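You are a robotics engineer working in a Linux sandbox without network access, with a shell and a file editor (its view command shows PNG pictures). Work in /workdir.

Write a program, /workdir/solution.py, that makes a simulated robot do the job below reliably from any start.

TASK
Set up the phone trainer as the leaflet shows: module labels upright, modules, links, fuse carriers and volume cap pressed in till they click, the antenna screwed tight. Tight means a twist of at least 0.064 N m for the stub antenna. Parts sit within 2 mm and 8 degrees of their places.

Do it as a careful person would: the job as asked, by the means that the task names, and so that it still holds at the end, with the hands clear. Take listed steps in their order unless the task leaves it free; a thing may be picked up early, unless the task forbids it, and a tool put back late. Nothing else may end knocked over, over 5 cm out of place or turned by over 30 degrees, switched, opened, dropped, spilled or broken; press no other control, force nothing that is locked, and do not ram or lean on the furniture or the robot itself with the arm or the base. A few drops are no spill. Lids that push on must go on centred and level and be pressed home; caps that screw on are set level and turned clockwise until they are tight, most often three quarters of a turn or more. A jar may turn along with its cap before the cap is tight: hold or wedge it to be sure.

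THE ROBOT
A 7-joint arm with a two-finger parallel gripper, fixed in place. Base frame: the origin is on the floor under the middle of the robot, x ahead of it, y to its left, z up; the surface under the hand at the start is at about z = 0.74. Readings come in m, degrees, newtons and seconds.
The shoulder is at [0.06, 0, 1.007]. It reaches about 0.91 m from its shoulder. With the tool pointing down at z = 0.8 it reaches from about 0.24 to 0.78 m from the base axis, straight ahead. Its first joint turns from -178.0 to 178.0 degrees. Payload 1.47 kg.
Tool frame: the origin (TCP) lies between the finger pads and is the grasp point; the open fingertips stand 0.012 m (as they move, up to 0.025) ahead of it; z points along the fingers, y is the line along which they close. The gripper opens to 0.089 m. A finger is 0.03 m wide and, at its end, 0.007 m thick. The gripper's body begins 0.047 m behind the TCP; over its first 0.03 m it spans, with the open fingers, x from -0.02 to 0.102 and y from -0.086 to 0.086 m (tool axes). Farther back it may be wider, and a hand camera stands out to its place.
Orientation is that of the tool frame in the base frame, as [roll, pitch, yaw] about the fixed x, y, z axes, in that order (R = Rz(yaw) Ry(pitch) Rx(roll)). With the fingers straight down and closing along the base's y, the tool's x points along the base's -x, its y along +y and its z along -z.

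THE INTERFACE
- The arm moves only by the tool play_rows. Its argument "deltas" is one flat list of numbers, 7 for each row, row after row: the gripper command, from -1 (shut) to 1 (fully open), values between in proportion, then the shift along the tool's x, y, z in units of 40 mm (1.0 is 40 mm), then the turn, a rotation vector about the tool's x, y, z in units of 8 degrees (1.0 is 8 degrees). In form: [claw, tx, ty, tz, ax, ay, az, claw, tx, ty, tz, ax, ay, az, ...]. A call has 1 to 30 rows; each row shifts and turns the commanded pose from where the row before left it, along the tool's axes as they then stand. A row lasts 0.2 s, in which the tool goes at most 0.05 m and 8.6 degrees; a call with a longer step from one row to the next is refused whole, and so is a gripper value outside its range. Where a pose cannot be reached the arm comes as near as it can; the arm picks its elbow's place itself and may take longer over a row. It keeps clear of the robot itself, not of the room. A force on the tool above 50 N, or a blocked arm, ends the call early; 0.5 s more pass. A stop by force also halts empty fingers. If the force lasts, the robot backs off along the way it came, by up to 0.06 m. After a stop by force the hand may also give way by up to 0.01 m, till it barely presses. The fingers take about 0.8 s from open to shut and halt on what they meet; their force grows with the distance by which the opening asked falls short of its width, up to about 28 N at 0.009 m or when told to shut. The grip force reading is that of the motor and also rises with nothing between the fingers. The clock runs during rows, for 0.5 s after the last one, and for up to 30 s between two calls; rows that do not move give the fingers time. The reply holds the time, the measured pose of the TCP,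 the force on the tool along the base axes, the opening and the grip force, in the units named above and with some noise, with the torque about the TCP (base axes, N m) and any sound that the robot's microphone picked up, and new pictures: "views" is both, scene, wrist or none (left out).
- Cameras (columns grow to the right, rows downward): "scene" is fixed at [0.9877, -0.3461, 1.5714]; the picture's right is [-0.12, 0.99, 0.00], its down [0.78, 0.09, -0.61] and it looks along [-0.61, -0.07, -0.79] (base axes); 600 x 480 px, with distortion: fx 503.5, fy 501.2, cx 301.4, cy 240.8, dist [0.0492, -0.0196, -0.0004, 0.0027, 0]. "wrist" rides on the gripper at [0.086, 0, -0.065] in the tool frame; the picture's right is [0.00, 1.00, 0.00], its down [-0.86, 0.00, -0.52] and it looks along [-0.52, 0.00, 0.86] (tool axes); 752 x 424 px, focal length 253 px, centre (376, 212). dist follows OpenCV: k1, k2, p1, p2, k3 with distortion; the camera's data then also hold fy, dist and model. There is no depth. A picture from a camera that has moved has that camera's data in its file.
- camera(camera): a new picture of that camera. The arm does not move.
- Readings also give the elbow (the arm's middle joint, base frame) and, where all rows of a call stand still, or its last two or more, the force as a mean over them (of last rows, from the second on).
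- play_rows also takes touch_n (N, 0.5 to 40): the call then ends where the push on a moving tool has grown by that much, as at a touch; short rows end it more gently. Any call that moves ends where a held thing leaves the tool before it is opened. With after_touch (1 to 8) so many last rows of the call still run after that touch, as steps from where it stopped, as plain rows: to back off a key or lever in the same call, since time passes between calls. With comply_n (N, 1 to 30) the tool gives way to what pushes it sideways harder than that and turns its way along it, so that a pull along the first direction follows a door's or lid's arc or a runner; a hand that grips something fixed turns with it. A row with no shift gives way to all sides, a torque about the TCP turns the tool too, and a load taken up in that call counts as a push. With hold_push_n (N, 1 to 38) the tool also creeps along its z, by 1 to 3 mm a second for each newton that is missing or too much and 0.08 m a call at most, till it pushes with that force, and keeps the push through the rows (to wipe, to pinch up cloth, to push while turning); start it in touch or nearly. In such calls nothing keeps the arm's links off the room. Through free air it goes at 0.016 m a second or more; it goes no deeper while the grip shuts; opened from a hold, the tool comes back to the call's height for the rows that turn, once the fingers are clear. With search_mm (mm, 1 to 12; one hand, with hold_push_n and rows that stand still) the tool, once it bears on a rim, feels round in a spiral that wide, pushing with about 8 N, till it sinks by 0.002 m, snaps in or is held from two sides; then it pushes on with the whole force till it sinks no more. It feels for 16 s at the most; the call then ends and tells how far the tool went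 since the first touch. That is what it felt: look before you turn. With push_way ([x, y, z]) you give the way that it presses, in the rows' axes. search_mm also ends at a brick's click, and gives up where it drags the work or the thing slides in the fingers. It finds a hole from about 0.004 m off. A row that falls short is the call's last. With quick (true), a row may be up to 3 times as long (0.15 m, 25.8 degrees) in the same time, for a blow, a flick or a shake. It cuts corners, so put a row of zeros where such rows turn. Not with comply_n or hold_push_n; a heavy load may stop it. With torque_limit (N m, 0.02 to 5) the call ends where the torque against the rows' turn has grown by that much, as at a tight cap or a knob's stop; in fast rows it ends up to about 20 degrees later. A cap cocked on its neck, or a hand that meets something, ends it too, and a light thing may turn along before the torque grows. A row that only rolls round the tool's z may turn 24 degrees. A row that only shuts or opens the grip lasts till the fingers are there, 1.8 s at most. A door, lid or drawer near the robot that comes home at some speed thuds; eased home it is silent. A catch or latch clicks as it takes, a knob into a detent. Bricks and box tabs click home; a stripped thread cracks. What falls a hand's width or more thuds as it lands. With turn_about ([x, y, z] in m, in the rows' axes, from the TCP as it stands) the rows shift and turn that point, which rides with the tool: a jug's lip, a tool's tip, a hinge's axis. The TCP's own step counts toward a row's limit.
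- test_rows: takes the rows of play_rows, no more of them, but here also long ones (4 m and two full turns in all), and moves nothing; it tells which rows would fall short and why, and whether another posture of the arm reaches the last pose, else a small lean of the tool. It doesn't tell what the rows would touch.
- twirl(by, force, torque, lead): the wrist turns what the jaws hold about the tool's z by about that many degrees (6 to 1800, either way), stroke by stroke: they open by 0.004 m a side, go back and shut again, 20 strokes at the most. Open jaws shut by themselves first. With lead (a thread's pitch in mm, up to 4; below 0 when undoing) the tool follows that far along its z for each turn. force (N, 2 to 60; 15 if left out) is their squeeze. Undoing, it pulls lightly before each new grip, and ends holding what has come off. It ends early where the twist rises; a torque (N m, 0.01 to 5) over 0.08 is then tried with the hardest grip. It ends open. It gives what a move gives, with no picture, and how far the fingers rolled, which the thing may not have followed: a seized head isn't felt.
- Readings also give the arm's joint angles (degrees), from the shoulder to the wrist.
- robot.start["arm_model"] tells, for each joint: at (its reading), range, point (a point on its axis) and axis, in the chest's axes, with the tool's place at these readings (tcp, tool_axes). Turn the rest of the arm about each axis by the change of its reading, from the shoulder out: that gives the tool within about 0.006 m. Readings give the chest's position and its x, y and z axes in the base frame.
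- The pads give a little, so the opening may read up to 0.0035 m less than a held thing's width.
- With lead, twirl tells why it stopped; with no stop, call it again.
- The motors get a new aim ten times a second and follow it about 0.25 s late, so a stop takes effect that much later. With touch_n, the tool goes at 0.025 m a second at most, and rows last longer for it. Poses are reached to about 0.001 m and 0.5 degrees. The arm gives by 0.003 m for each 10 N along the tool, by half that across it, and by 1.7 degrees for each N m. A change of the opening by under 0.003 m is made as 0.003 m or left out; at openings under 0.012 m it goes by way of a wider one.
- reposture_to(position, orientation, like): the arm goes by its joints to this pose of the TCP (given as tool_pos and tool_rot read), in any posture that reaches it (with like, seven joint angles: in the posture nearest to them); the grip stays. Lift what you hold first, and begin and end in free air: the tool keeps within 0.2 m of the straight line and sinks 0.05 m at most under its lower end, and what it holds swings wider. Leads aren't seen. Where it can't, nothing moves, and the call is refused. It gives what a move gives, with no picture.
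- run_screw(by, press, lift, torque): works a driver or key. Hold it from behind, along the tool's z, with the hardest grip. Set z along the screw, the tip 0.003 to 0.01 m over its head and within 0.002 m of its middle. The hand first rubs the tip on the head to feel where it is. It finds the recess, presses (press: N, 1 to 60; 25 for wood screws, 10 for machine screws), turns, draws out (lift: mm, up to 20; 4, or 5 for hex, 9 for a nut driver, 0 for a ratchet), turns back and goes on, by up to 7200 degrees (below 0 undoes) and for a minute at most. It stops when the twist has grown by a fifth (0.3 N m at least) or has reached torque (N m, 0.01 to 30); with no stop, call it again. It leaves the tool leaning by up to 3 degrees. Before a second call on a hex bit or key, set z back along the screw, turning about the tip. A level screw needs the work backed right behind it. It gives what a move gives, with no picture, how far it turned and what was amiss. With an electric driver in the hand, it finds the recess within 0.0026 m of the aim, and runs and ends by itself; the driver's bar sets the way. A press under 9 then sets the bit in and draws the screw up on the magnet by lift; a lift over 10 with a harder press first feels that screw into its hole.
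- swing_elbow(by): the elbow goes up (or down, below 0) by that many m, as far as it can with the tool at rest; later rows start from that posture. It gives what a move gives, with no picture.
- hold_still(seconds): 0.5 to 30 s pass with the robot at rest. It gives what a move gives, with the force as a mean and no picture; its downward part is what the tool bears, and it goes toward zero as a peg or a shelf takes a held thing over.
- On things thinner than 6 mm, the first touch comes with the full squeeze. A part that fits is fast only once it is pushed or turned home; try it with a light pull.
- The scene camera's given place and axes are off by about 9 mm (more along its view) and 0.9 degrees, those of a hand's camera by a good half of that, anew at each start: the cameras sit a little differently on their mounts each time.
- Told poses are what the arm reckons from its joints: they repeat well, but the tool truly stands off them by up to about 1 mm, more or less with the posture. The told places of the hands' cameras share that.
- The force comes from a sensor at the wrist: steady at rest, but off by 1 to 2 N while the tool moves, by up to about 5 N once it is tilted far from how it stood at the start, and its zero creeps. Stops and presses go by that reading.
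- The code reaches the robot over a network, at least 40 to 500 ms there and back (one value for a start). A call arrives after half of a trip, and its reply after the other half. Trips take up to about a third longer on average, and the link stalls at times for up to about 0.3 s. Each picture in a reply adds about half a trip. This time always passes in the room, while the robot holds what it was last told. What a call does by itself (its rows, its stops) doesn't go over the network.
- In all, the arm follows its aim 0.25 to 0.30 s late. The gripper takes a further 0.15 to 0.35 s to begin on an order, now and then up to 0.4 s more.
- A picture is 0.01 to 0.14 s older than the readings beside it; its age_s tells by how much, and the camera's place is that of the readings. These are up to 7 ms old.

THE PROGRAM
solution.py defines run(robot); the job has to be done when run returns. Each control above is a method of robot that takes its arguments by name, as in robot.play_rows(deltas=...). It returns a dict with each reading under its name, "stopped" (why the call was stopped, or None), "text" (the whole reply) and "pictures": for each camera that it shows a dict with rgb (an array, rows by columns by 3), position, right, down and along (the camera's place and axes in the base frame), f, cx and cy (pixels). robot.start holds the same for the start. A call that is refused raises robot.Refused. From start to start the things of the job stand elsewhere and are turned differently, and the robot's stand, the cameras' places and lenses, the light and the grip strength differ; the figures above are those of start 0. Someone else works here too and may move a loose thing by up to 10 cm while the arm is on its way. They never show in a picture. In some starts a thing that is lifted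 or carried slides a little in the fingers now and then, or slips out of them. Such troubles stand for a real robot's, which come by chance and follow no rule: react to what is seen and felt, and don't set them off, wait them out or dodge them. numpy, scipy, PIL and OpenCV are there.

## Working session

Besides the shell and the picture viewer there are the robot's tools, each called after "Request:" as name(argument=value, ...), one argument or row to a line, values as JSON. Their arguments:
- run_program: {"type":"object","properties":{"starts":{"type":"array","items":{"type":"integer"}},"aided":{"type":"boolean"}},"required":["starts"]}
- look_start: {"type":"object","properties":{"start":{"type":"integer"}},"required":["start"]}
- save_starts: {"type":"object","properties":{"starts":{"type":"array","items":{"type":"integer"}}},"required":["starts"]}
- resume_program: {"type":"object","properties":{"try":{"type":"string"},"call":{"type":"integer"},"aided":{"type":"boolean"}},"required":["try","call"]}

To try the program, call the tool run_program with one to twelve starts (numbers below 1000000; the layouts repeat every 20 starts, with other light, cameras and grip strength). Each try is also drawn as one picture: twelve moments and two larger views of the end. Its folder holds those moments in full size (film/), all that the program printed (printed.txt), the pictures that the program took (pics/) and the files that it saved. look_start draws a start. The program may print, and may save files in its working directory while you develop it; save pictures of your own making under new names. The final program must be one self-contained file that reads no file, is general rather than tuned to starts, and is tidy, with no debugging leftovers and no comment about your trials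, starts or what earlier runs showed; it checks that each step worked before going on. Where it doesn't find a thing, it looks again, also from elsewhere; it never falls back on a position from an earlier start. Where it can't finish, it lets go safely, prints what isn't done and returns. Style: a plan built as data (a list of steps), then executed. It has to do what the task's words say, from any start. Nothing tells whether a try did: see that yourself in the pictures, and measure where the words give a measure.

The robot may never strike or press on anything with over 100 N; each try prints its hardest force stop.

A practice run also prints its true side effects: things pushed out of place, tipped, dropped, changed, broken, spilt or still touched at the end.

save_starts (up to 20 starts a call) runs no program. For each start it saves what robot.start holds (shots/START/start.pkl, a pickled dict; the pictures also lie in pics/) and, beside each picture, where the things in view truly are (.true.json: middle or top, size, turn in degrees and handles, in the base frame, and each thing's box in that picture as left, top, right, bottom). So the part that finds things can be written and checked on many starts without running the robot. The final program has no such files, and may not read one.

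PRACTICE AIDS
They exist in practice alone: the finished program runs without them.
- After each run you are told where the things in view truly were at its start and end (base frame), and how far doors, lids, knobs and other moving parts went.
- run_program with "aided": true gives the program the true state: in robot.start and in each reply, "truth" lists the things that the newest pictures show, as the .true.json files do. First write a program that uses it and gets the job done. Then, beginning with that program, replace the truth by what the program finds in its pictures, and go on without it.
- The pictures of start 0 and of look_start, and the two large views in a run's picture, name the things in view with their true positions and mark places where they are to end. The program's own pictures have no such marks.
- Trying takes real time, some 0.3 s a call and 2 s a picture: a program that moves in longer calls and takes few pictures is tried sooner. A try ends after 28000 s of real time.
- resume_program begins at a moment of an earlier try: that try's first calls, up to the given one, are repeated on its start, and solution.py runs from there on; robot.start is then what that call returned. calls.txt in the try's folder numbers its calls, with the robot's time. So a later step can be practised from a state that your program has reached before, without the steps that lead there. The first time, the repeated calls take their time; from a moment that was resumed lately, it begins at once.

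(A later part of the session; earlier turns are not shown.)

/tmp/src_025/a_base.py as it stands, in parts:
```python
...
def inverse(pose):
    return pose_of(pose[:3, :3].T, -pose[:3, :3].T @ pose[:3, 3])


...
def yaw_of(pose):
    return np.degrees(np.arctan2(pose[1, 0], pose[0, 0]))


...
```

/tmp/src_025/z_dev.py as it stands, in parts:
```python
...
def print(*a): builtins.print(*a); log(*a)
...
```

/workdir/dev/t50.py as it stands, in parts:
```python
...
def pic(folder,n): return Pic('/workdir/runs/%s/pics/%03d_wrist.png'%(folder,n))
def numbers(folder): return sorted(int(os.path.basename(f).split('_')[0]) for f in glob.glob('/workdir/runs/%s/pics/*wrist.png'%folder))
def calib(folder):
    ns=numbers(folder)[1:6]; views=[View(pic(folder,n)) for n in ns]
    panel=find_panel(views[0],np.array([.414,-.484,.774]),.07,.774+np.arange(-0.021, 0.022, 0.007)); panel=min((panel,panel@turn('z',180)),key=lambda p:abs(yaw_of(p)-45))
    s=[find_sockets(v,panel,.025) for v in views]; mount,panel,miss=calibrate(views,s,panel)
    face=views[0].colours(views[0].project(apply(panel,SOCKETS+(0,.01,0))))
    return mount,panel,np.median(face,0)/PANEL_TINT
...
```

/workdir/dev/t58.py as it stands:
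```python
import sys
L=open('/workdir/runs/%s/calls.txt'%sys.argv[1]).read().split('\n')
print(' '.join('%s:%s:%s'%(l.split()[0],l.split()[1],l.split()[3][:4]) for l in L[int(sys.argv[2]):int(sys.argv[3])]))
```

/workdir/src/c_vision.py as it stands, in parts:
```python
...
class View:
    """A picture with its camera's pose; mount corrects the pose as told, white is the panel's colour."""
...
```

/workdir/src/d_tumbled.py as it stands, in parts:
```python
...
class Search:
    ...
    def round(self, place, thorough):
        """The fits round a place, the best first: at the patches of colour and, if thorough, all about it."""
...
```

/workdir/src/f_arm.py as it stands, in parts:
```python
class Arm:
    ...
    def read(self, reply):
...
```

```bash
cd /workdir && cat src/h_hand.py src/j_fitter.py
```

```text
# ---------------------------------------------------------------- holding a part

# pose: the tool's in the part's frame; width: the part's between the fingers.
Grip = namedtuple("Grip", "pose width cost")


class Hand:
    """Grips a part, keeps track of it in the fingers, carries it and sets it down.

    held is the part's pose in the tool's frame, gape the opening with which it
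    was taken, and astray the point near which a part lies in an unknown pose.
    """

    def __init__(self, bench):
        self.bench, self.arm = bench, bench.arm
        self.part, self.held, self.gape, self.astray = None, None, MAX_OPENING, None

    def room(self, part, tool, openings, gap=0.002):
        """How freely the arm takes a pose at a part; below 0 the hand comes within gap of another thing."""
        points = apply(inverse(tool), self.bench.obstacles(but=part))
        boxes = np.vstack([hand_boxes(opening) for opening in openings])
        over_panel = PANEL_BODY.gap(apply(inverse(self.bench.panel) @ tool, corners_of(boxes))).min()
        if over_panel < 0.0005 or any(box_gap(points, limits) < gap for limits in boxes):
            return -1.0
        return self.arm.chain.posture(tool, raised(tool, 0.07))[1]

    def suits(self, pose):
        """Whether the held part can be set down at a pose as it is gripped."""
        tool, openings = self.tool_for(pose), (self.arm.width, self.gape)
        return self.arm.lowest(tool, NO_LOAD) > pose[2, 3] and self.room(None, tool, openings, 0.0002) >= LEAST_ROOM

    def tool_for(self, pose):
        return pose @ inverse(self.held)

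    def load(self):
        """The held part's outermost points, in the tool's frame."""
        return NO_LOAD if self.part is None else apply(self.held, WHOLE_SHAPES[self.part.kind].points)

    def hover(self, tool, least=0.0):
        """Brings the hand over a pose, with all of it and its load above everything that stands and a least height."""
        height = max(self.bench.floor() + 0.003, least) - self.arm.lowest(tool, self.load())
        self.bench.go(raised(tool, height), tool, load=self.load())

    def rise(self):
        """Goes straight up till the hand and its load are above everything that stands."""
        arm = self.arm
        height = max(self.bench.floor() + 0.003 - arm.lowest(arm.pose, self.load()), 0.015)
        arm.move(raised(arm.pose, 0.014), raised(arm.pose, height), step=0.02)

    def close_on(self, part, grip):
        """Shuts the fingers on a part and measures how it sits there; False if it is not as wide as the grip has it."""
        arm, bench = self.arm, self.bench
        bench.loose = [other for other in bench.loose if other is not part]
        self.part, self.held, self.gape = part, inverse(arm.pose) @ part.pose, arm.opening
        arm.set_opening(0.0, look=True)
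        if arm.width < EMPTY_WIDTH:
            self.release(astray=True)
            raise Trouble("the fingers closed on nothing")
        spread = (0.0007, 0.0007, 0.0001, 0.5, 0.5, 1)
        pose, _ = fit_shape([bench.view()], part.model.shape, part.pose, spread, (3, 2, 1.5), np.eye(4))
        note("gripped", six_of(inverse(part.pose) @ pose) * 1e3, (inverse(bench.panel) @ pose)[:3, 3] * 1e3, (inverse(arm.pose) @ pose)[:3, 3] * 1e3)
        self.held, self.astray = inverse(arm.pose) @ pose, None
        return -0.004 < arm.width - grip.width < 0.003

    def release(self, astray=False):
        """Opens the fingers as wide as they were before the grip."""
        if astray:
            self.astray = apply(self.arm.pose @ self.held, self.part.model.top / 2 * UP)
        self.part, self.held = None, None
        self.arm.set_opening(self.gape)

    def track_held(self, view):
        """Checks how the part sits in the fingers, and notes it anew if it has slid."""
        arm, shape = self.arm, self.part.model.shape
        if arm.width < EMPTY_WIDTH:
            raise Trouble("it has slipped out of the fingers")
        old = arm.pose @ self.held
        pose, support = best_fit(view, shape, [raised(old, -drop) for drop in np.arange(0, 0.013, 0.002)],
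                                 (0.0003, 0.0003, 0.0015, 0.2, 0.2, 0.2))
        middle = arm.pose @ shift(0, 0, fingertip(arm.width) - 0.008)
        swings = [middle @ shift(x, 0, z) @ turn("y", pitch) @ inverse(middle) @ old
                  for x in (-0.003, 0, 0.003) for z in (0, 0.003, 0.006) for pitch in (-12, -6, 0, 6, 12)]
        swung, better = best_fit(view, shape, swings, (0.0015, 0.0005, 0.0015, 0.3, 3, 0.3), arm.pose)
        note("held", (inverse(old) @ pose)[:3, 3] * 1e3, round(support, 2), "or", six_of(inverse(old) @ swung) * 1e3, round(better, 2), arm.width)
        if better > support + 0.15:
            pose, support = swung, better
        if support < 0.35:
            raise Trouble("it does not sit in the fingers as it should")
        if distance(pose, old) > 0.0012 or angle(pose, old) > 2:
            self.held = inverse(arm.pose) @ pose
        view.blockers += [(hull, pose) for hull in shape.hulls]

    def approach(self, seat):
        """Lowers the held part till its foot is just over its hole, and takes a picture there."""
        if not self.arm.move(self.tool_for(raised(seat, self.part.model.lead + 0.007)), still=2, look=True, touch_n=6):
            raise Trouble("it met something on the way down")

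    def set_in(self, seat, force):
        """Lowers the held part's foot into its hole, feeling round for it if need be. True at a click."""
        arm, lead = self.arm, self.part.model.lead
        clicks, arm.free_force = arm.clicks, arm.force
        home = self.tool_for(seat)
        if arm.move(raised(home, lead + 0.003), raised(home, -0.002), touch_n=5) or arm.clicks > clicks:
            return arm.clicks > clicks
        note("inserted", six_of(inverse(seat) @ arm.pose @ self.held) * 1e3)
        rim = max(home[2, 3] + lead - 0.0035, arm.pose[2, 3] - 0.003)
        if not arm.push(force, home[2, 3] - 0.002, rim) and arm.pose[2, 3] > rim:
            arm.move(still=5, hold_push_n=LIGHT_PUSH, search_mm=4, push_way=(-arm.pose[2, :3]).tolist())
            note("searched", six_of(inverse(seat) @ arm.pose @ self.held) * 1e3)
            strayed = np.hypot(*(arm.pose - home)[:2, 3]) > 0.005
            if arm.clicks == clicks and (arm.pose[2, 3] > rim or strayed):
                raise Trouble("it does not go in")
        return arm.clicks > clicks

    def park(self, stand):
        """Stands the held part in an empty nest or on the mat; if it stays short of that, it has to be looked for."""
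        arm, bench, part = self.arm, self.bench, self.part
        self.hover(self.tool_for(stand))
        self.track_held(bench.view())
        self.approach(stand)
        self.track_held(bench.view())
        self.set_in(stand, LIGHT_PUSH)
        note("parked", (inverse(stand) @ arm.pose @ self.held)[:3, 3] * 1e3)
        down = distance(arm.pose @ self.held, stand) < 0.003
        if down:
            bench.add_loose(Part(part.kind, part.colour, stand))
        self.release(astray=not down)
        self.rise()

    def lay(self, tool):
        """Lowers the hand to a pose, or till something touches the mat, and lets go there."""
        self.hover(tool)
        self.arm.move(raised(tool, 0.02), still=2, touch_n=6)
        self.arm.move(raised(tool, -0.001), touch_n=3)
        note("laid", (inverse(tool) @ self.arm.pose)[:3, 3] * 1e3)
        self.release(astray=True)
        self.rise()

    def put_aside(self):
        """Lays the held part on a free spot, however it sits in the fingers."""
        for spot, yaw in itertools.product(self.bench.free_spots(), (-90, 0, 180, 90)):
            tool = spot @ hand_pose(0, 0, fingertip(self.arm.width) + 0.002, yaw, 0)
            if self.room(None, tool, (self.arm.width, self.gape)) >= FAIR_ROOM:
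                return self.lay(tool)
        raise Trouble("there is no free spot to put it down")


# ---------------------------------------------------------------- the steps

def grips_of(model):
    """Ways to hold an upright part, the simplest first."""
    grips = []
    costs = {360: (6, 0, 9, 12), 180: (0, 20, 4, 24), 0: (0, 6, 9, 12)}[model.repeat]
    for yaw, cost in zip((0, -90, 180, 90), costs):
        width = model.sides[yaw % 180 == 0]
        for lean in (0,) if model is KINDS["antenna"] else (0, 10, 15, 20, 25, 30, 35, 40, -15):
            slant = np.radians(abs(lean))
            depth = model.depth - 0.009 * np.cos(slant) - 0.015 * np.sin(slant)
            pose = hand_pose(0, 0, model.top - depth, yaw, lean) @ shift(0, 0, 0.009 - fingertip(width))
            grips.append(Grip(pose, width, 0.001 * (cost + 0.4 * abs(lean))))
    return sorted(grips, key=lambda grip: grip.cost)


class Fitter:
    """Takes the plan's steps, one part after the other."""

    def __init__(self, bench):
        self.bench, self.arm, self.hand, self.righter = bench, bench.arm, Hand(bench), None

    def complete(self, step):
        """Takes a step, and takes it up again where it went wrong. True if it is done."""
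        self.righter, failed_with = Righter(self.hand), None
        for attempt in range(ATTEMPTS):
            try:
                if attempt:
                    self.recover(start_over=self.hand.part is failed_with)
                    failed_with = self.hand.part
                self.do(step)
                return True
            except (Trouble, self.bench.robot.Refused) as trouble:
                print(f"The {step.colour} {step.kind}: {trouble}.")
        return False

    def do(self, step):
        """Does whatever the step's part needs next, till it is fast on its place."""
        bench, hand = self.bench, self.hand
        for _ in range(MOVES):
            if bench.mounted.get(step):
                return
            if step in bench.mounted:
                self.fasten(step)
            elif hand.part is None and hand.astray is not None:
                self.retrieve(step)
            elif hand.part is None:
                self.pick(*self.choose(step))
            elif hand.suits(bench.seat(step)) and (step.finish != "screw" or self.held_on_axis()):
                self.insert(step)
            else:
                self.set_down(step)
        raise Trouble("it does not get to its place")

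    def recover(self, start_over):
        """Rises clear and checks on the held part and the panel; to start over, the part is laid aside."""
        arm, hand = self.arm, self.hand
        arm.move(still=3)
        note("recover", arm.width, start_over)
        if hand.part is not None and arm.width < EMPTY_WIDTH:
            hand.release(astray=True)
        hand.rise()
        self.bench.check_panel(hand.load())
        if hand.part is not None and start_over:
            hand.put_aside()

    def retrieve(self, step):
        """Finds the step's part where it has fallen or was laid down and, unless it stands well, moves it."""
        bench, hand = self.bench, self.hand
        part = bench.find_fallen(step.kind, step.colour, hand.astray)
        off = inverse(bench.seat(step)) @ self.aligned(part, part.pose)
        hand.astray = None
        if angle(off, np.eye(4)) < 12 and np.hypot(*off[:2, 3]) < 0.003 and off[2, 3] < 0.008:
            bench.mounted[step] = False
        elif bench.stands_firm(part):
            bench.add_loose(part)
        else:
            hand.astray = part.middle
            self.righter.move(part)

    def set_down(self, step):
        """Puts the held part where it can be taken anew, in a grip that suits its place."""
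        hand = self.hand
        stand = next(filter(hand.suits, self.stands_toward(hand.part, self.bench.seat(step))), None)
        if stand is None:
            hand.put_aside()
        else:
            hand.park(stand)

    def held_on_axis(self):
        """Whether the held part stands along the tool's axis, so that the wrist can spin it."""
        held = self.hand.held
        return np.hypot(*held[:2, 3]) < 0.003 and tilt_of(held) > 175

    def choose(self, step):
        """A loose part for a step, and a grip for it; the hand looks further afield till it has one."""
        bench, target = self.bench, self.bench.seat(step)
        for looks in [[]] + SURVEYS:
            bench.survey(looks)
            parts = [part for part in bench.loose if (part.kind, part.colour) == (step.kind, step.colour)]
            parts.sort(key=lambda part: (part.doubtful, not part.seen_close, distance(part.pose, bench.panel)))
            for part in parts:
                places = itertools.chain([target], self.stands_toward(part, target))
                grip = next(filter(None, (self.plan_grip(part, place) for place in places)), None)
                if grip:
                    return part, grip
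        self.hand.astray = bench.panel[:3, 3]
        raise Trouble("none stands within reach")

    def aligned(self, part, pose):
        """Of the poses in which an upright part looks the same, the one turned most like the panel."""
        off = (yaw_of(self.bench.panel) - yaw_of(pose) + 180) % 360 - 180
        repeat = part.model.repeat
        return pose @ turn("z", 0 if repeat == 360 else repeat * round(off / repeat) if repeat else off)

    def plan_grip(self, part, target):
        """The best grip that suits both where a part stands and its target, or None."""
        part.pose = self.aligned(part, part.pose)
        best, best_merit = None, -np.inf
        for grip in grips_of(part.model):
            if AMPLE_ROOM - grip.cost <= best_merit:
                break
            openings = (grip.width, grip.width + 2 * CLEARANCE)
            room = self.hand.room(part, part.pose @ grip.pose, openings)
            if room >= FAIR_ROOM:
                room = min(room, self.hand.room(part, target @ grip.pose, openings), AMPLE_ROOM)
            if room >= FAIR_ROOM and room - grip.cost > best_merit:
                best, best_merit = grip, room - grip.cost
        return best

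    def stands_toward(self, part, target):
        """The free stands from which a part can be taken anew for its target."""
        return (stand for stand in self.bench.stands_for(part.kind)
                if self.plan_grip(Part(part.kind, part.colour, stand), target))

    def sight(self, part):
        """Measures a standing part anew; False if it is gone or is not as it seemed."""
        view = self.bench.view(but=part)
        found = find_parts(view, self.bench.ground(part.pose[:3, 3]), (0.012, 0.012), [part.kind])
        found.append(settle(view, part.kind, part.pose))
        found = [seen for seen in found if seen and seen.plausible]
        note("sight", *(f"{p.colour} {p.kind} {(inverse(part.pose) @ p.pose)[:3, 3] * 1e3} {p.support:.2f}" for p in found))
        if not found:
            self.bench.loose.remove(part)
            self.hand.astray = part.middle if part.seen_close else None
            return False
        seen = max(found, key=lambda seen: seen.support)
        pose = self.aligned(seen, seen.pose)
        same = (seen.kind, seen.colour) == (part.kind, part.colour) and angle(pose, part.pose) < 15
        part.kind, part.colour, part.pose, part.seen_close = seen.kind, seen.colour, pose, True
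        return same

    def pick(self, part, grip):
        """Grips a standing part and lifts it out of its nest."""
        bench, arm, hand = self.bench, self.arm, self.hand
        hand.hover(part.pose @ grip.pose)
        arm.set_opening(grip.width + 2 * CLEARANCE, look=True)
        if not self.sight(part):
            raise Trouble("it does not stand as it was seen")
        tool = level(part.pose[:3, 3], yaw_of(part.pose)) @ grip.pose
        if not arm.move(raised(tool, 0.025), tool, still=1, look=True, touch_n=6):
            raise Trouble("the fingers met something on the way down")
        pose, support = fit_standing(bench.view(but=part), part.model, part.pose)
        note("around", ((inverse(part.pose) @ pose)[:3, 3] * 1e3, support), (inverse(tool) @ arm.pose)[:3, 3] * 1e3)
        if support < 0.4 or distance(pose, part.pose) > 0.003:
            raise Trouble("it is not between the fingers")
        part.pose = pose
        if not hand.close_on(part, grip):
            hand.release(astray=True)
            raise Trouble("it does not stand squarely in the fingers")
        if part.model.foot:
            bench.nests.append((part.kind, level(pose[:3, 3], yaw_of(pose))))
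        hand.rise()

    def aim_at(self, step):
        """Looks at the held part and the panel; gives the part's seat as seen from here."""
        view = self.bench.view()
        self.hand.track_held(view)
        panel = self.bench.track_panel(view)
        if panel is None:
            raise Trouble("the panel is not where it was")
        return self.bench.seat(step, panel)

    def insert(self, step):
        """Sets the held part onto its place and pushes it as far as the grip allows."""
        bench, hand = self.bench, self.hand
        hand.hover(hand.tool_for(bench.seat(step)))
        hand.approach(self.aim_at(step))
        seat = self.aim_at(step)
        if step.finish == "screw":
            return self.set_on_thread(step, seat)
        bench.mounted[step] = hand.set_in(seat, GRIP_PUSH)
        note("home", step.kind, bench.mounted[step], six_of(inverse(seat) @ self.arm.pose @ hand.held) * 1e3)
        hand.release()
        hand.rise()

    def set_on_thread(self, step, seat):
        """Lowers the held part over its stud, till it meets the thread."""
        arm, home, lead = self.arm, self.hand.tool_for(seat), KINDS[step.kind].lead
        if not self.held_on_axis():
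            raise Trouble("it has slid off the tool's axis")
        start = home[2, 3] + lead + 0.0015
        arm.move(raised(home, lead + 0.003), home, touch_n=4)
        note("inserted", six_of(inverse(seat) @ arm.pose @ self.hand.held) * 1e3)
        if arm.pose[2, 3] > start:
            arm.move(still=5, hold_push_n=4, search_mm=4)
        if arm.pose[2, 3] > start:
            raise Trouble("it does not go over its stud")
        self.bench.mounted[step] = False

    def fasten(self, step):
        """Makes a part fast that stands on its place; if that fails, it has to be looked at anew."""
        bench = self.bench
        bench.mounted[step] = {"press": self.press, "screw": self.screw}[step.finish](step)
        self.hand.rise()
        if not bench.mounted[step]:
            del bench.mounted[step]
            self.hand.astray = bench.seat(step)[:3, 3]
            raise Trouble("it is not fast")

    def reach_over(self, step, tip):
        """Brings the hand over a step's place; gives the pose in which its shut fingers end at a height there."""
        arm, seat = self.arm, self.bench.seat(step)
        tools = [seat @ hand_pose(0, 0, tip + fingertip(0), yaw, 0) for yaw in (0, 90, 180, 270)]
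        tool = max(tools, key=lambda tool: min(arm.chain.posture(tool)[1], AMPLE_ROOM) - 0.0002 * angle(tool, arm.pose))
        self.bench.go(raised(tool, 0.03), tool)
        return tool

    def press(self, step):
        """Pushes a part home with the fingertips. True if it clicks or already bears on the panel."""
        arm, tool = self.arm, self.reach_over(step, KINDS[step.kind].top)
        clicks, arm.opening = arm.clicks, 0.0
        arm.move(raised(tool, 0.018), still=4)
        arm.free_force = arm.force
        arm.move(raised(tool, -0.002), touch_n=4)
        clicked = arm.clicks > clicks or arm.push(FIRM_PUSH, tool[2, 3] - 0.003)
        note("pressed", clicked, (inverse(tool) @ arm.pose)[:3, 3] * 1e3)
        return clicked or abs(arm.pose[2, 3] - tool[2, 3]) < 0.0008

    def screw(self, step):
        """Turns a part down its thread. True if it is tight."""
        arm, hand, model = self.arm, self.hand, KINDS[step.kind]
        if hand.part is None:
            tool = self.reach_over(step, model.top + model.lead / 2 - model.depth)
            hand.gape = model.sides[0] + 2 * CLEARANCE
            arm.set_opening(hand.gape)
            if not arm.move(tool, touch_n=5):
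                raise Trouble("the fingers met something on the way down")
        try:
            for _ in range(4):
                arm.read(self.bench.robot.twirl(by=720, force=20, torque=AIMED_TWIST, lead=0.7))
                if "rose to the torque" in arm.text:
                    break
            return self.resists(1.2 * TIGHT_TWIST)
        finally:
            hand.release()

    def resists(self, twist):
        """Grips what stands between the fingers and turns it clockwise a little; True once it takes a twist."""
        arm = self.arm
        arm.set_opening(0.0)
        arm.move(still=5)
        rest = arm.moment
        for _ in range(6):
            arm.move(arm.aim @ turn("z", 2), still=3, loaded=True)
            note("twist", arm.moment - rest, yaw_of(arm.pose))
            if abs(arm.moment - rest)[2] > twist:
                return True
        return False

    def stand_clear(self):
        """Lays down what the fingers still hold and lifts the hand away from the work."""
        bench, hand = self.bench, self.hand
        hand.rise()
        if hand.part is not None:
            hand.put_aside()
        bench.check_panel(NO_LOAD)


def run(robot):
    bench = Bench(robot)
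    fitter = Fitter(bench)
    try:
        bench.open_up()
        for step in PLAN:
            if not fitter.complete(step):
                break
        fitter.stand_clear()
    except (Trouble, robot.Refused) as trouble:
        print(f"Stopped: {trouble}.")
    for step in PLAN:
        if not bench.mounted.get(step):
            print(f"Not done: the {step.colour} {step.kind} of step {step.number}.")
```

```bash
cd /workdir && cat dev/t50.py; head -5 runs/034_start69/calls.txt; grep -n "search_mm" runs/034_start69/calls.txt | cut -c1-220; wc -l runs/034_*/calls.txt
```

```text
exec(open('/workdir/dev/load.py').read())
def pic(folder,n): return Pic('/workdir/runs/%s/pics/%03d_wrist.png'%(folder,n))
def numbers(folder): return sorted(int(os.path.basename(f).split('_')[0]) for f in glob.glob('/workdir/runs/%s/pics/*wrist.png'%folder))
def calib(folder):
    ns=numbers(folder)[1:6]; views=[View(pic(folder,n)) for n in ns]
    panel=find_panel(views[0],np.array([.414,-.484,.774]),.07,.774+np.arange(-0.021, 0.022, 0.007)); panel=min((panel,panel@turn('z',180)),key=lambda p:abs(yaw_of(p)-45))
    s=[find_sockets(v,panel,.025) for v in views]; mount,panel,miss=calibrate(views,s,panel)
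    face=views[0].colours(views[0].project(apply(panel,SOCKETS+(0,.01,0))))
    return mount,panel,np.median(face,0)/PANEL_TINT
if __name__=='__main__':
  folder='026_start22'; mount,panel,white=calib(folder); print(white)
  ims=[]
  for n in (15,18,20,22,23,573,575,577,579,582,584,586,588,590):
    v=View(pic(folder,n),mount,white); v.blockers=[(PANEL_BODY,panel)]
    ground=level((*v.on_plane(v.centre,panel[2,3])[:2],panel[2,3]-PANEL_HEIGHT),yaw_of(panel))
    found=find_parts(v,ground,(.22,.2))
    print(n,(apply(inverse(panel),v.eye)*1e3).round(),*(f"{p.colour} {p.kind[:4]} {((inverse(panel) @ p.pose)[:2, 3] * 1e3).round()} {p.support:.2f};" for p in found if p.kind!='module' and abs(apply(inverse(panel),p.pose[:3,3])[0])>.17))
    if n in (15,18,575,577): ims.append(pic(folder,n)['rgb'][:,:,::-1])
  cv2.imwrite('dev/a.png',grid(ims,2))
1 2.4 s play_rows
2 5.8 s reposture_to
3 7.4 s play_rows
4 8.5 s play_rows
5 11.1 s reposture_to
   579 runs/034_start36/calls.txt
   561 runs/034_start42/calls.txt
   586 runs/034_start60/calls.txt
   598 runs/034_start61/calls.txt
   573 runs/034_start62/calls.txt
   589 runs/034_start63/calls.txt
   551 runs/034_start64/calls.txt
   610 runs/034_start65/calls.txt
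   622 runs/034_start66/calls.txt
   557 runs/034_start67/calls.txt
   592 runs/034_start68/calls.txt
   759 runs/034_start69/calls.txt
  7177 total
```

```bash
cd /workdir && cat src/a_base.py src/d_parts.py src/f_arm.py
```

```text
"""Sets up the phone trainer as its leaflet shows.

PLAN lists the leaflet's steps. The program finds the panel and the leaflet,
calibrates the hand camera on the panel's sockets, and then takes each step:
it finds the part, grips it, measures it in the fingers, sets it on its place
and presses it till it clicks, or screws it tight.

Poses are 4 x 4 matrices; lengths are in metres. The panel's frame lies in the
middle of its face, x along the rows and y toward the heading. A part's frame
lies in the middle of its body's underside, x along its pins and z up.
"""
import contextlib
import itertools
from collections import namedtuple

import cv2
import numpy as np
from scipy.optimize import least_squares
from scipy.spatial import ConvexHull
from scipy.spatial.transform import Rotation

# ---------------------------------------------------------------- the job

# number: the leaflet's; place: on the panel's face; finish: how the part is made fast.
Step = namedtuple("Step", "number kind colour place finish", defaults=["press"])

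ROWS = (0.062, 0.0, -0.064)
MODULE_COLUMNS = (-0.126, -0.042, 0.042, 0.126)
LINK_COLUMNS = (-0.084, 0.0, 0.084)
FRONT_ROW = {"FUSE 1": -0.126, "KEY": -0.076, "FAULT": -0.026, "FUSE 2": 0.024, "BOOT": 0.074}
VOLUME_SHAFT = (0.130, -0.064)
ANTENNA_STUD = (0.146, 0.096)

PLAN = [
    Step(2, "module", "orange", (MODULE_COLUMNS[0], ROWS[0])),
    Step(2, "module", "green", (MODULE_COLUMNS[1], ROWS[0])),
    Step(2, "module", "red", (MODULE_COLUMNS[2], ROWS[0])),
    Step(2, "module", "blue", (MODULE_COLUMNS[3], ROWS[0])),
    Step(3, "module", "teal", (MODULE_COLUMNS[0], ROWS[1])),
    Step(3, "module", "yellow", (MODULE_COLUMNS[1], ROWS[1])),
    Step(3, "module", "purple", (MODULE_COLUMNS[2], ROWS[1])),
    Step(3, "module", "white", (MODULE_COLUMNS[3], ROWS[1])),
    *(Step(4, "link", "black", (x, y)) for y in ROWS[:2] for x in LINK_COLUMNS),
    Step(5, "link", "red", (FRONT_ROW["KEY"], ROWS[2])),
    Step(5, "link", "red", (FRONT_ROW["BOOT"], ROWS[2])),
    Step(6, "fuse carrier", "grey", (FRONT_ROW["FUSE 1"], ROWS[2])),
    Step(6, "fuse carrier", "grey", (FRONT_ROW["FUSE 2"], ROWS[2])),
    Step(7, "volume cap", "black", VOLUME_SHAFT),
    Step(7, "antenna", "black", ANTENNA_STUD, "screw"),
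]

PIN_OFFSET = 0.0095
PIN_LENGTH = 0.011
PANEL_FACE = (0.330, 0.226)
PANEL_HEIGHT = 0.029
LEAFLET_FACE = (0.420, 0.301)
LEAFLET_LEAN = 30.5
MAX_OPENING = 0.089
PANEL_TINT = np.array([1.0, 0.99, 0.92])
TINT_GAIN = 4
TABLE_HEIGHT = 0.745
CLEARANCE = 0.007
LEAST_ROOM, FAIR_ROOM, AMPLE_ROOM = 0.016, 0.022, 0.055
LIGHT_PUSH, GRIP_PUSH, FIRM_PUSH = 9, 17, 40
TIGHT_TWIST, AIMED_TWIST = 0.064, 0.1
EMPTY_WIDTH = 0.006
ATTEMPTS, MOVES = 8, 14
SOCKETS = np.array([
    (x + side * PIN_OFFSET, y, 0.0)
    for y, columns in zip(ROWS, (MODULE_COLUMNS + LINK_COLUMNS,) * 2 + (FRONT_ROW.values(),))
    for x in columns for side in (-1, 1)])

UP = np.array([0.0, 0.0, 1.0])


class Trouble(Exception):
    """Something did not go as planned; the step may be tried again."""


# ---------------------------------------------------------------- poses

def pose_of(rotation=np.eye(3), position=(0, 0, 0)):
    pose = np.eye(4)
    pose[:3, :3], pose[:3, 3] = rotation, position
    return pose


def shift(x, y, z):
    return pose_of(position=(x, y, z))


def turn(axis, degrees):
    return pose_of(Rotation.from_euler(axis, degrees, degrees=True).as_matrix())


def motion(six):
    """The pose for a shift and a rotation vector."""
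    return pose_of(cv2.Rodrigues(np.asarray(six[3:6], float))[0], six[:3])


def six_of(pose):
    return np.r_[pose[:3, 3], Rotation.from_matrix(pose[:3, :3]).as_rotvec()]


def inverse(pose):
    return pose_of(pose[:3, :3].T, -pose[:3, :3].T @ pose[:3, 3])


def apply(pose, points):
    return np.asarray(points) @ pose[:3, :3].T + pose[:3, 3]


def raised(pose, height):
    return shift(0, 0, height) @ pose


def level(position, yaw):
    return shift(*position) @ turn("z", yaw)


def yaw_of(pose):
    return np.degrees(np.arctan2(pose[1, 0], pose[0, 0]))


def tilt_of(pose):
    return np.degrees(np.arccos(np.clip(pose[2, 2], -1, 1)))


def distance(a, b):
    return np.linalg.norm(a[:3, 3] - b[:3, 3])


def angle(a, b):
    return np.degrees(np.linalg.norm(six_of(inverse(a) @ b)[3:]))


def between(a, b, share):
    rotation = a[:3, :3] @ motion(six_of(inverse(a) @ b) * share)[:3, :3]
    return pose_of(rotation, a[:3, 3] + share * (b[:3, 3] - a[:3, 3]))


def unit(vectors):
    return vectors / np.maximum(np.linalg.norm(vectors, axis=-1, keepdims=True), 1e-12)


def find_leaflet(view, panel):
    """The pose of the leaflet's face, which leans back behind the panel, or None."""
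    found = []
    for away in np.arange(0.1, 0.27, 0.008):
        for yaw in range(-12, 13, 3):
            foot = panel @ level((0, away, -PANEL_HEIGHT), yaw)
            face = foot @ turn("x", 90 - LEAFLET_LEAN) @ shift(0, LEAFLET_FACE[1] / 2, 0)
            found += scan(view, face, (0.12, 0), 0.004, sides(*LEAFLET_FACE, 1), [0])
    if not found:
        return None
    face = max(found, key=lambda place: place[0])[1]
    face, support = fit_shape([view], LEAFLET, face, (0.01, 0.01, 0.001, 0.5, 0.2, 2), (4, 3, 2), frame=panel)
    return face if support > 0.4 else None


# ---------------------------------------------------------------- the parts

HUES = {"red": 357, "orange": 20, "yellow": 46, "green": 148, "teal": 182, "blue": 217, "purple": 260}


class Part:
    """A part with its pose, how well that fitted the picture, and whether it leans on something."""

    def __init__(self, kind, colour, pose, support=1.0, propped=False):
        self.kind, self.colour, self.pose, self.support = kind, colour, pose, support
        self.propped, self.seen_close = propped, False

    @property
    def trust(self):
        """Which of two sightings to believe: a close one first, and a marked part before the plain fuse carrier."""
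        return self.support + self.seen_close - 0.15 * (self.colour == "grey")

    @property
    def certainty(self):
        """A propped pose is free to fit any edges, so its support counts for less."""
        return self.support - 0.08 * self.propped

    @property
    def plausible(self):
        return self.support > (0.62 if self.model.repeat else 0.5)

    @property
    def doubtful(self):
        """Seen from afar, the nest of a part can pass for a weakly fitting part beside it."""
        return bool(self.model.foot) and not self.seen_close and self.support < 0.72

    @property
    def model(self):
        return KINDS[self.kind]

    @property
    def middle(self):
        return apply(self.pose, self.model.top / 2 * UP)

    @property
    def points(self):
        return apply(self.pose, WHOLE_SHAPES[self.kind].points)

    def blockers(self):
        return [(hull, self.pose) for hull in self.model.shape.hulls]


def colour_of(view, model, pose):
    """The name of a part's colour; None if it is only a shade of what lies round it."""
    lower, upper = model.shape.solids[-1]
    outward = unit(np.cross(np.roll(lower, -1, 0) - lower, upper - lower))
    facing = np.sum(outward * unit(apply(inverse(pose), view.eye) - lower), 1) > 0.25
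    walls = view.tones(apply(pose, np.vstack([(lower + share * (upper - lower))[facing] for share in (0.3, 0.5, 0.7)])))
    top = view.tones(apply(pose, upper * (0.78, 0.78, 1)))
    around = view.colours(view.project(apply(pose, circle(0.032, -model.foot)))) / view.white
    if len(top) < 10:
        return None
    light = np.percentile(around.mean(1), 70)
    medians = np.float32([[np.median(tones, 0) for tones in (top, around)]])
    (hue, tint, bright), (_, backdrop, _) = cv2.cvtColor(medians, cv2.COLOR_RGB2HSV)[0]
    if tint > 0.28 and tint * bright > 0.15 * light:
        return min(HUES, key=lambda name: abs((HUES[name] - hue + 180) % 360 - 180))
    if model is KINDS["module"]:
        return "white" if bright > 0.8 * light else None
    shade = np.median(walls) if len(walls) >= 12 else bright / 2
    if not model.repeat or shade * bright < 0.24 * light ** 2:
        return "black"
    return "grey" if tint < np.clip(backdrop - 0.03, 0.05, 0.11) else None


def brass_spots(view, frame, spans):
    """Places in a plane where a patch of brass about as big as the antenna's nut shows."""
    cell = 0.001
    xs, ys = (np.arange(-span, span, cell) for span in spans)
    rgb, inside = view.plan_view(frame, xs, ys)
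    hue, saturation, value = cv2.split(cv2.cvtColor(np.float32(rgb / view.white), cv2.COLOR_RGB2HSV))
    brass = inside & (hue > 28) & (hue < 70) & (saturation > 0.3) & (saturation * value > 0.08)
    joined = cv2.morphologyEx(brass.astype(np.uint8), cv2.MORPH_CLOSE, np.ones((9, 9)))
    stats = cv2.connectedComponentsWithStats(joined)[2][1:]
    return [frame @ shift(xs[0] + (x + width / 2) * cell, ys[0] + (y + height / 2) * cell, 0)
            for x, y, width, height, area in stats if area > 15 and 10 < max(width, height) < 32]


def stands_dark(view, pose):
    """Whether the picture is dark all along the antenna's rod."""
    rod = view.tones(apply(pose, np.linspace(0.018, 0.046, 8)[:, None] * UP))
    return len(rod) > 4 and np.median(rod) < 0.3


def fit_standing(view, model, pose):
    starts = [pose @ shift(x, 0, 0) for x in ((0, -0.002, 0.002, -0.004, 0.004) if model.repeat == 180 else (0,))]
    return best_fit(view, model.shape, starts, (0.003, 0.003, 0.0004, 0.7, 0.7, 4 if model.repeat else 0.01))


def settle(view, kind, pose):
    """A standing part, fitted to the picture from a near pose; None if it is not there."""
    model = KINDS[kind]
    pose, support = fit_standing(view, model, pose)
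    colour = colour_of(view, model, pose) if support > 0.4 else None
    if colour is None or kind == "antenna" and not stands_dark(view, pose):
        return None
    if model.repeat == 180 and (kind == "link") == (colour == "grey"):
        kind = "fuse carrier" if colour == "grey" else "link"
        pose, support = fit_shape([view], KINDS[kind].shape, pose, (0.001, 0.001, 0.0004, 0.7, 0.7, 2), (1.5, 1.5))
    return Part(kind, colour if model.repeat else "black", pose, support)


def find_parts(view, ground, spans, kinds=KINDS):
    """The parts that stand on a frame's plane, within spans of its origin."""
    parts, known = [], list(view.blockers)
    for kind in kinds:
        model = KINDS[kind]
        if model.pattern is None:
            groups = [[raised(spot @ shift(x, y, 0), -0.005) for x in (-0.005, 0, 0.005) for y in (-0.005, 0, 0.005)]
                      for spot in brass_spots(view, raised(ground, 0.005), spans)]
        else:
            yaws = range(-model.repeat // 2, model.repeat // 2, 6) if model.repeat else [0]
            found = scan(view, raised(ground, model.foot + model.top), spans, 0.001, model.pattern, yaws)
            groups = [[raised(top, -model.top)] for merit, top in found if merit > 0.68]
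        for group in groups:
            fits = [settle(view, kind, pose) for pose in group if view.sees(apply(pose, [model.top * UP]))[0]]
            fits = [part for part in fits if part]
            if fits:
                parts.append(max(fits, key=lambda part: part.support))
                view.blockers = view.blockers + parts[-1].blockers()
    view.blockers = known
    return parts


class Arm:
    """Moves the tool and keeps the newest readings."""

    def __init__(self, robot):
        self.robot, self.chain = robot, Chain(robot.start)
        self.opening, self.clicks, self.picture = MAX_OPENING, 0, None
        self.read(robot.start)
        self.aim, self.free_force = self.pose, self.force

    def read(self, reply):
        self.pose = pose_of(Rotation.from_euler("xyz", reply["tool_rot"], degrees=True).as_matrix(), reply["tool_pos"])
        self.joints = np.array(reply["joint angles"], float)
        self.force = np.array(reply.get("mean force", reply["force"]), float)
        self.moment = np.array(reply["moment"], float)
        self.width, self.stopped, self.text = reply["grip_width"], reply["stopped"], reply["text"]
        self.picture = reply.get("pictures", {}).get("wrist")
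        self.clicks += any("heard" in line and ("snap" in line or "click" in line) for line in self.text.splitlines())
        if self.stopped:
            self.aim = self.pose
        if "left the tool" in self.text:
            raise Trouble("it has slipped out of the fingers")

    def move(self, *poses, still=0, step=0.04, loaded=False, look=False, **options):
        """Goes straight from pose to pose, then rests for some rows. True if nothing stopped it.

        Under load the tool lags its aim, so the rows then go on from the aim.
        """
        if not loaded:
            self.aim = self.pose
        changes = []
        for pose in poses:
            start = self.aim
            count = int(max(distance(start, pose) / step, angle(start, pose) / 8)) + 1
            for share in np.arange(1, count + 1) / count:
                following = between(start, pose, share)
                changes.append(six_of(inverse(self.aim) @ following))
                self.aim = following
        claw = float(np.clip(2 * self.opening / MAX_OPENING - 1, -1, 1))
        rows = [(claw, *change[:3] / 0.04, *np.degrees(change[3:]) / 8) for change in changes + [np.zeros(6)] * still]
        for first in range(0, len(rows), 30):
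            views = "wrist" if look and first + 30 >= len(rows) else "none"
            self.read(self.robot.play_rows(deltas=np.ravel(rows[first:first + 30]).tolist(), views=views, **options))
            if "out of reach" in self.text:
                raise Trouble("the arm falls short of a pose")
            if self.stopped:
                return False
        return True

    def set_opening(self, opening, look=False):
        self.opening = opening
        self.move(still=3, look=look)

    def snapshot(self):
        """The hand camera's picture from where the tool is."""
        if self.picture is None:
            self.move(still=1, look=True)
        return self.picture

    def lowest(self, pose, load):
        """The height of the lowest point of the hand and of what it carries (points in the tool's frame)."""
        return apply(pose, np.vstack([corners_of(hand_boxes(self.width)), load]))[:, 2].min()

    def route(self, goal, posture, floor, load):
        """Legs (pose, joints) to a goal: up, across above the floor (if need be in an arch), and down."""
        chain, ends = self.chain, [(self.pose, self.joints), (goal, posture)]
        need = min(0.03, chain.room(self.joints), chain.room(posture)) - 0.003

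        def lifted(pose, joints, height):
            higher = raised(pose, height - self.lowest(pose, load))
            solved = chain.solve(higher, joints) if higher[2, 3] > pose[2, 3] else None
            return (pose, joints) if solved is None else (higher, solved)

        def free(start, end):
            return all(self.lowest(chain.forward(joints)[0], load) > floor and chain.room(joints) > need
                       for joints in np.linspace(start, end, 24))

        for arch in (0, 15, 30, 45):
            up, over = ends
            for height in floor + np.array([0.002, 0.015, 0.03, 0.06, 0.1, 0.15, 0.2, 0.25, 0.3]):
                up, over = lifted(*up, height), lifted(*over, height)
                top = (up[1] + over[1]) / 2 - arch * np.eye(7)[1]
                if free(up[1], top) and free(top, over[1]):
                    return [up, *[(chain.forward(top)[0], top)] * bool(arch), over, ends[1]]
        raise Trouble("there is no free way for the arm")

    def travel(self, goal, posture, floor, load):
        """Goes to a goal in free air and ends in the given posture's swing."""
        for pose, joints in self.route(goal, posture, floor, load):
            same_swing = abs(joints[2] - self.joints[2]) < 10
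            if same_swing and distance(pose, self.pose) < 0.003 and angle(pose, self.pose) < 1:
                continue
            if same_swing and np.abs(joints - self.joints).max() < 15:
                self.move(pose)
            else:
                self.reposture(pose, joints)
            if self.stopped:
                raise Trouble(f"the arm was stopped: {self.stopped}")

    def reposture(self, pose, joints, splits=3):
        """Goes to a pose by the joints; to keep the arm on a long, sagging or refused way, that is gone in halves."""
        middle = (self.joints + joints) / 2
        halfway = self.chain.forward(middle)[0]
        sag = min(pose[2, 3], self.pose[2, 3]) - halfway[2, 3]
        if not splits or sag < 0.03 and np.abs(joints - self.joints)[:6].max() < 55:
            orientation = Rotation.from_matrix(pose[:3, :3]).as_euler("xyz", degrees=True)
            try:
                return self.read(self.robot.reposture_to(
                    position=pose[:3, 3].tolist(), orientation=orientation.tolist(), like=joints.tolist()))
            except self.robot.Refused as refusal:
                note("refused", splits, self.joints, joints)
                if not splits:
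                    raise Trouble(f"the arm refused a move: {refusal}") from None
        self.reposture(halfway, middle, splits - 1)
        if not self.stopped:
            self.reposture(pose, joints, splits - 1)

    def push(self, limit, deepest, rim=np.inf):
        """Presses straight down till a click, a force or a height of the TCP, then relaxes. True at a click.

        While the TCP is higher than rim, a light force ends it. The arm bends
        outward as it pushes, so its aim is drawn inward to match.
        """
        start, clicks, aside = self.pose, self.clicks, np.zeros(3)
        inward = unit((self.chain.shoulder - start[:3, 3]) * (1, 1, 0))
        for depth in np.arange(0.003, 0.06, 0.003):
            bend = max(depth - 0.001 - (start[2, 3] - self.pose[2, 3]), 0)
            self.move(shift(*(aside + 0.42 * bend * inward - depth * UP)) @ start, still=2, loaded=True)
            load, height = self.force - self.free_force, self.pose[2, 3]
            aside += 0.0002 * load * (1, 1, 0)
            allowed = LIGHT_PUSH if height > rim else limit
            if self.clicks > clicks or self.stopped or height < deepest or load[2] > allowed:
                break
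        self.move(pose_of(start[:3, :3], self.pose[:3, 3]), still=2, step=0.01, loaded=True)
        return self.clicks > clicks
```

```bash
cd /workdir && cat > dev/t59.py <<'E'
__name__='x'
exec(open('/workdir/dev/t50.py').read())
folder=sys.argv[1]; mount,panel,white=calib(folder); print(panel[:3,3],yaw_of(panel))
L={int(l.split()[0]):float(l.split()[1]) for l in open('/workdir/runs/%s/calls.txt'%folder) if l.strip()}
for n in numbers(folder):
    if int(sys.argv[2])<n<int(sys.argv[3]):
        v=View(pic(folder,n)); T=inverse(panel)@v.told; print(n,L.get(n),(T[:3,3]*1e3).round().astype(int),T[:3,2].round(2),end=' | ')
E
python dev/t59.py 034_start69 500 760
```

```text
[ 0.41 -0.48  0.77] 44.95795522742824
512 1039.6 [362 112 129] [-0.52  0.02 -0.86] | 513 1042.8 [363 115  77] [-0.52 -0.   -0.86] | 514 1045.0 [363 115  77] [-0.52 -0.   -0.86] | 517 1049.7 [160 -64 146] [-0.52 -0.   -0.86] | 518 1051.3 [160 -65 113] [-0.52 -0.01 -0.85] | 546 1129.1 [303  51 130] [-0.52  0.01 -0.86] | 547 1131.3 [302  53  78] [-0.52  0.   -0.86] | 548 1133.0 [302  53  78] [-0.52  0.   -0.86] | 551 1139.7 [-40 -64 146] [-0.52  0.   -0.86] | 552 1143.2 [-40 -65 114] [-0.52  0.   -0.86] | 565 1184.6 [  0 -28 245] [ 0.    0.28 -0.96] | 568 1191.8 [-40 -64 146] [-0.52  0.   -0.86] | 569 1194.0 [-40 -64 114] [-0.52 -0.01 -0.86] | 581 1236.2 [  0 -28 245] [-0.    0.28 -0.96] | 590 1256.5 [410  -1 168] [-0.    0.33 -0.95] | 592 1267.1 [482  70 168] [-0.33  0.   -0.94] | 594 1272.8 [339  71 168] [ 0.33 -0.   -0.94] | 598 1282.2 [523  67  63] [-0.52  0.01 -0.86] | 609 1309.8 [409   0 168] [-0.    0.33 -0.95] | 611 1319.1 [480  70 168] [-0.33 -0.   -0.94] | 613 1324.5 [338  70 168] [ 0.32  0.   -0.95] | 618 1336.9 [525  70   0] [-0.94 -0.02 -0.35] | 625 1350.6 [335  76 178] [ 0.01 -0.36 -0.93]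 | 626 1359.6 [335  75 127] [ 0.01 -0.33 -0.94] | 638 1386.4 [  0 -27 245] [ 0.    0.28 -0.96] | 646 1408.4 [410 -13 168] [-0.    0.33 -0.94] | 648 1412.7 [481  58 168] [-0.33  0.   -0.94] | 651 1418.2 [339  59 168] [ 0.33 -0.   -0.94] | 655 1426.4 [411 -38  62] [-0.    0.52 -0.86] | 665 1442.5 [409  -3 168] [ 0.    0.33 -0.94] | 667 1445.7 [480  68 168] [-0.33  0.   -0.94] | 669 1449.2 [338  69 168] [ 0.33 -0.   -0.94] | 673 1455.4 [406  66 108] [-0.17 -0.17 -0.97] | 680 1466.9 [336 185  56] [ 0.01 -0.97 -0.24] | 681 1468.9 [336 184   6] [ 0.01 -0.97 -0.24] | 693 1510.3 [423  54 128] [-0.52 -0.   -0.85] | 694 1512.7 [422  53  77] [-0.51  0.01 -0.86] | 695 1514.0 [422  52  78] [-0.51  0.01 -0.86] | 698 1518.5 [-40 -65 145] [-0.51  0.01 -0.86] | 699 1520.3 [-41 -65 115] [-0.51  0.   -0.86] | 711 1539.9 [ -1 -28 245] [ 0.    0.28 -0.96] | 714 1548.2 [-40 -65 146] [-0.51  0.01 -0.86] | 715 1549.8 [-41 -66 114] [-0.51  0.01 -0.86] | 743 1599.1 [423  -9 129] [-0.52 -0.   -0.85] | 745 1603.4 [423  -9  77] [-0.52  0.   -0.86] | 746 1605.4 [423  -9  77] [-0.52  0.   -0.86] | 749 1611.9 [111 -66 145] [-0.52  0.   -0.86] | 750 1653.3 [110 -65 113] [-0.51  0.   -0.86] | 
```

```bash
cd /workdir && cat > dev/t60.py <<'E'
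import sys,cv2,numpy as np
ims=[]
for a in sys.argv[1:]:
    f,n=a.split(':'); im=cv2.imread('/workdir/runs/%s/pics/%03d_wrist.png'%(f,int(n)))
    c=cv2.resize(im[190:330,306:446],None,fx=3.2,fy=3.2,interpolation=cv2.INTER_CUBIC); cv2.putText(c,a,(5,15),0,.5,(0,0,255),1); ims.append(c)
while len(ims)%4: ims.append(ims[0]*0)
cv2.imwrite('/workdir/dev/a.png',np.vstack([np.hstack(ims[k:k+4]) for k in range(0,len(ims),4)]))
E
S=034_start69; python dev/t60.py $S:547 $S:548 $S:551 $S:552 $S:569 $S:694 $S:695 $S:699 $S:715 $S:513 $S:514 $S:518; python dev/t58.py $S 548 582; python dev/t58.py $S 696 742
```

```text
549:1135.4:play 550:1138.5:repo 551:1139.7:play 552:1143.2:repo 553:1144.3:play 554:1149.6:repo 555:1150.8:play 556:1165.4:repo 557:1166.6:play 558:1168.9:play 559:1172.4:play 560:1174.5:play 561:1176.5:play 562:1178.2:play 563:1180.4:repo 564:1182.5:repo 565:1184.6:repo 566:1186.7:repo 567:1187.9:play 568:1191.8:play 569:1194.0:play 570:1195.6:play 571:1197.2:play 572:1198.7:play 573:1200.3:play 574:1209.7:play 575:1211.2:play 576:1212.9:play 577:1215.5:repo 578:1218.0:repo 579:1219.1:play 580:1232.2:repo 581:1236.2:play 582:1237.9:play
697:1516.5:play 698:1518.5:play 699:1520.3:play 700:1521.8:play 701:1523.4:play 702:1525.0:play 703:1526.6:play 704:1528.1:play 705:1529.7:play 706:1531.2:play 707:1532.8:play 708:1534.5:play 709:1536.0:play 710:1537.7:repo 711:1539.9:play 712:1543.9:play 713:1546.2:play 714:1548.2:play 715:1549.8:repo 716:1551.0:play 717:1553.8:play 718:1556.5:play 719:1558.0:play 720:1559.6:play 721:1561.2:play 722:1562.7:play 723:1564.2:play 724:1565.8:play 725:1567.6:play 726:1569.5:play 727:1570.9:play 728:1572.4:play 729:1574.4:play 730:1576.5:play 731:1578.0:play 732:1579.6:play 733:1581.2:play 734:1582.7:play 735:1584.3:play 736:1585.8:play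 737:1587.4:play 738:1588.9:play 739:1590.9:play 740:1592.3:play 741:1593.8:repo 742:1596.0:play
```

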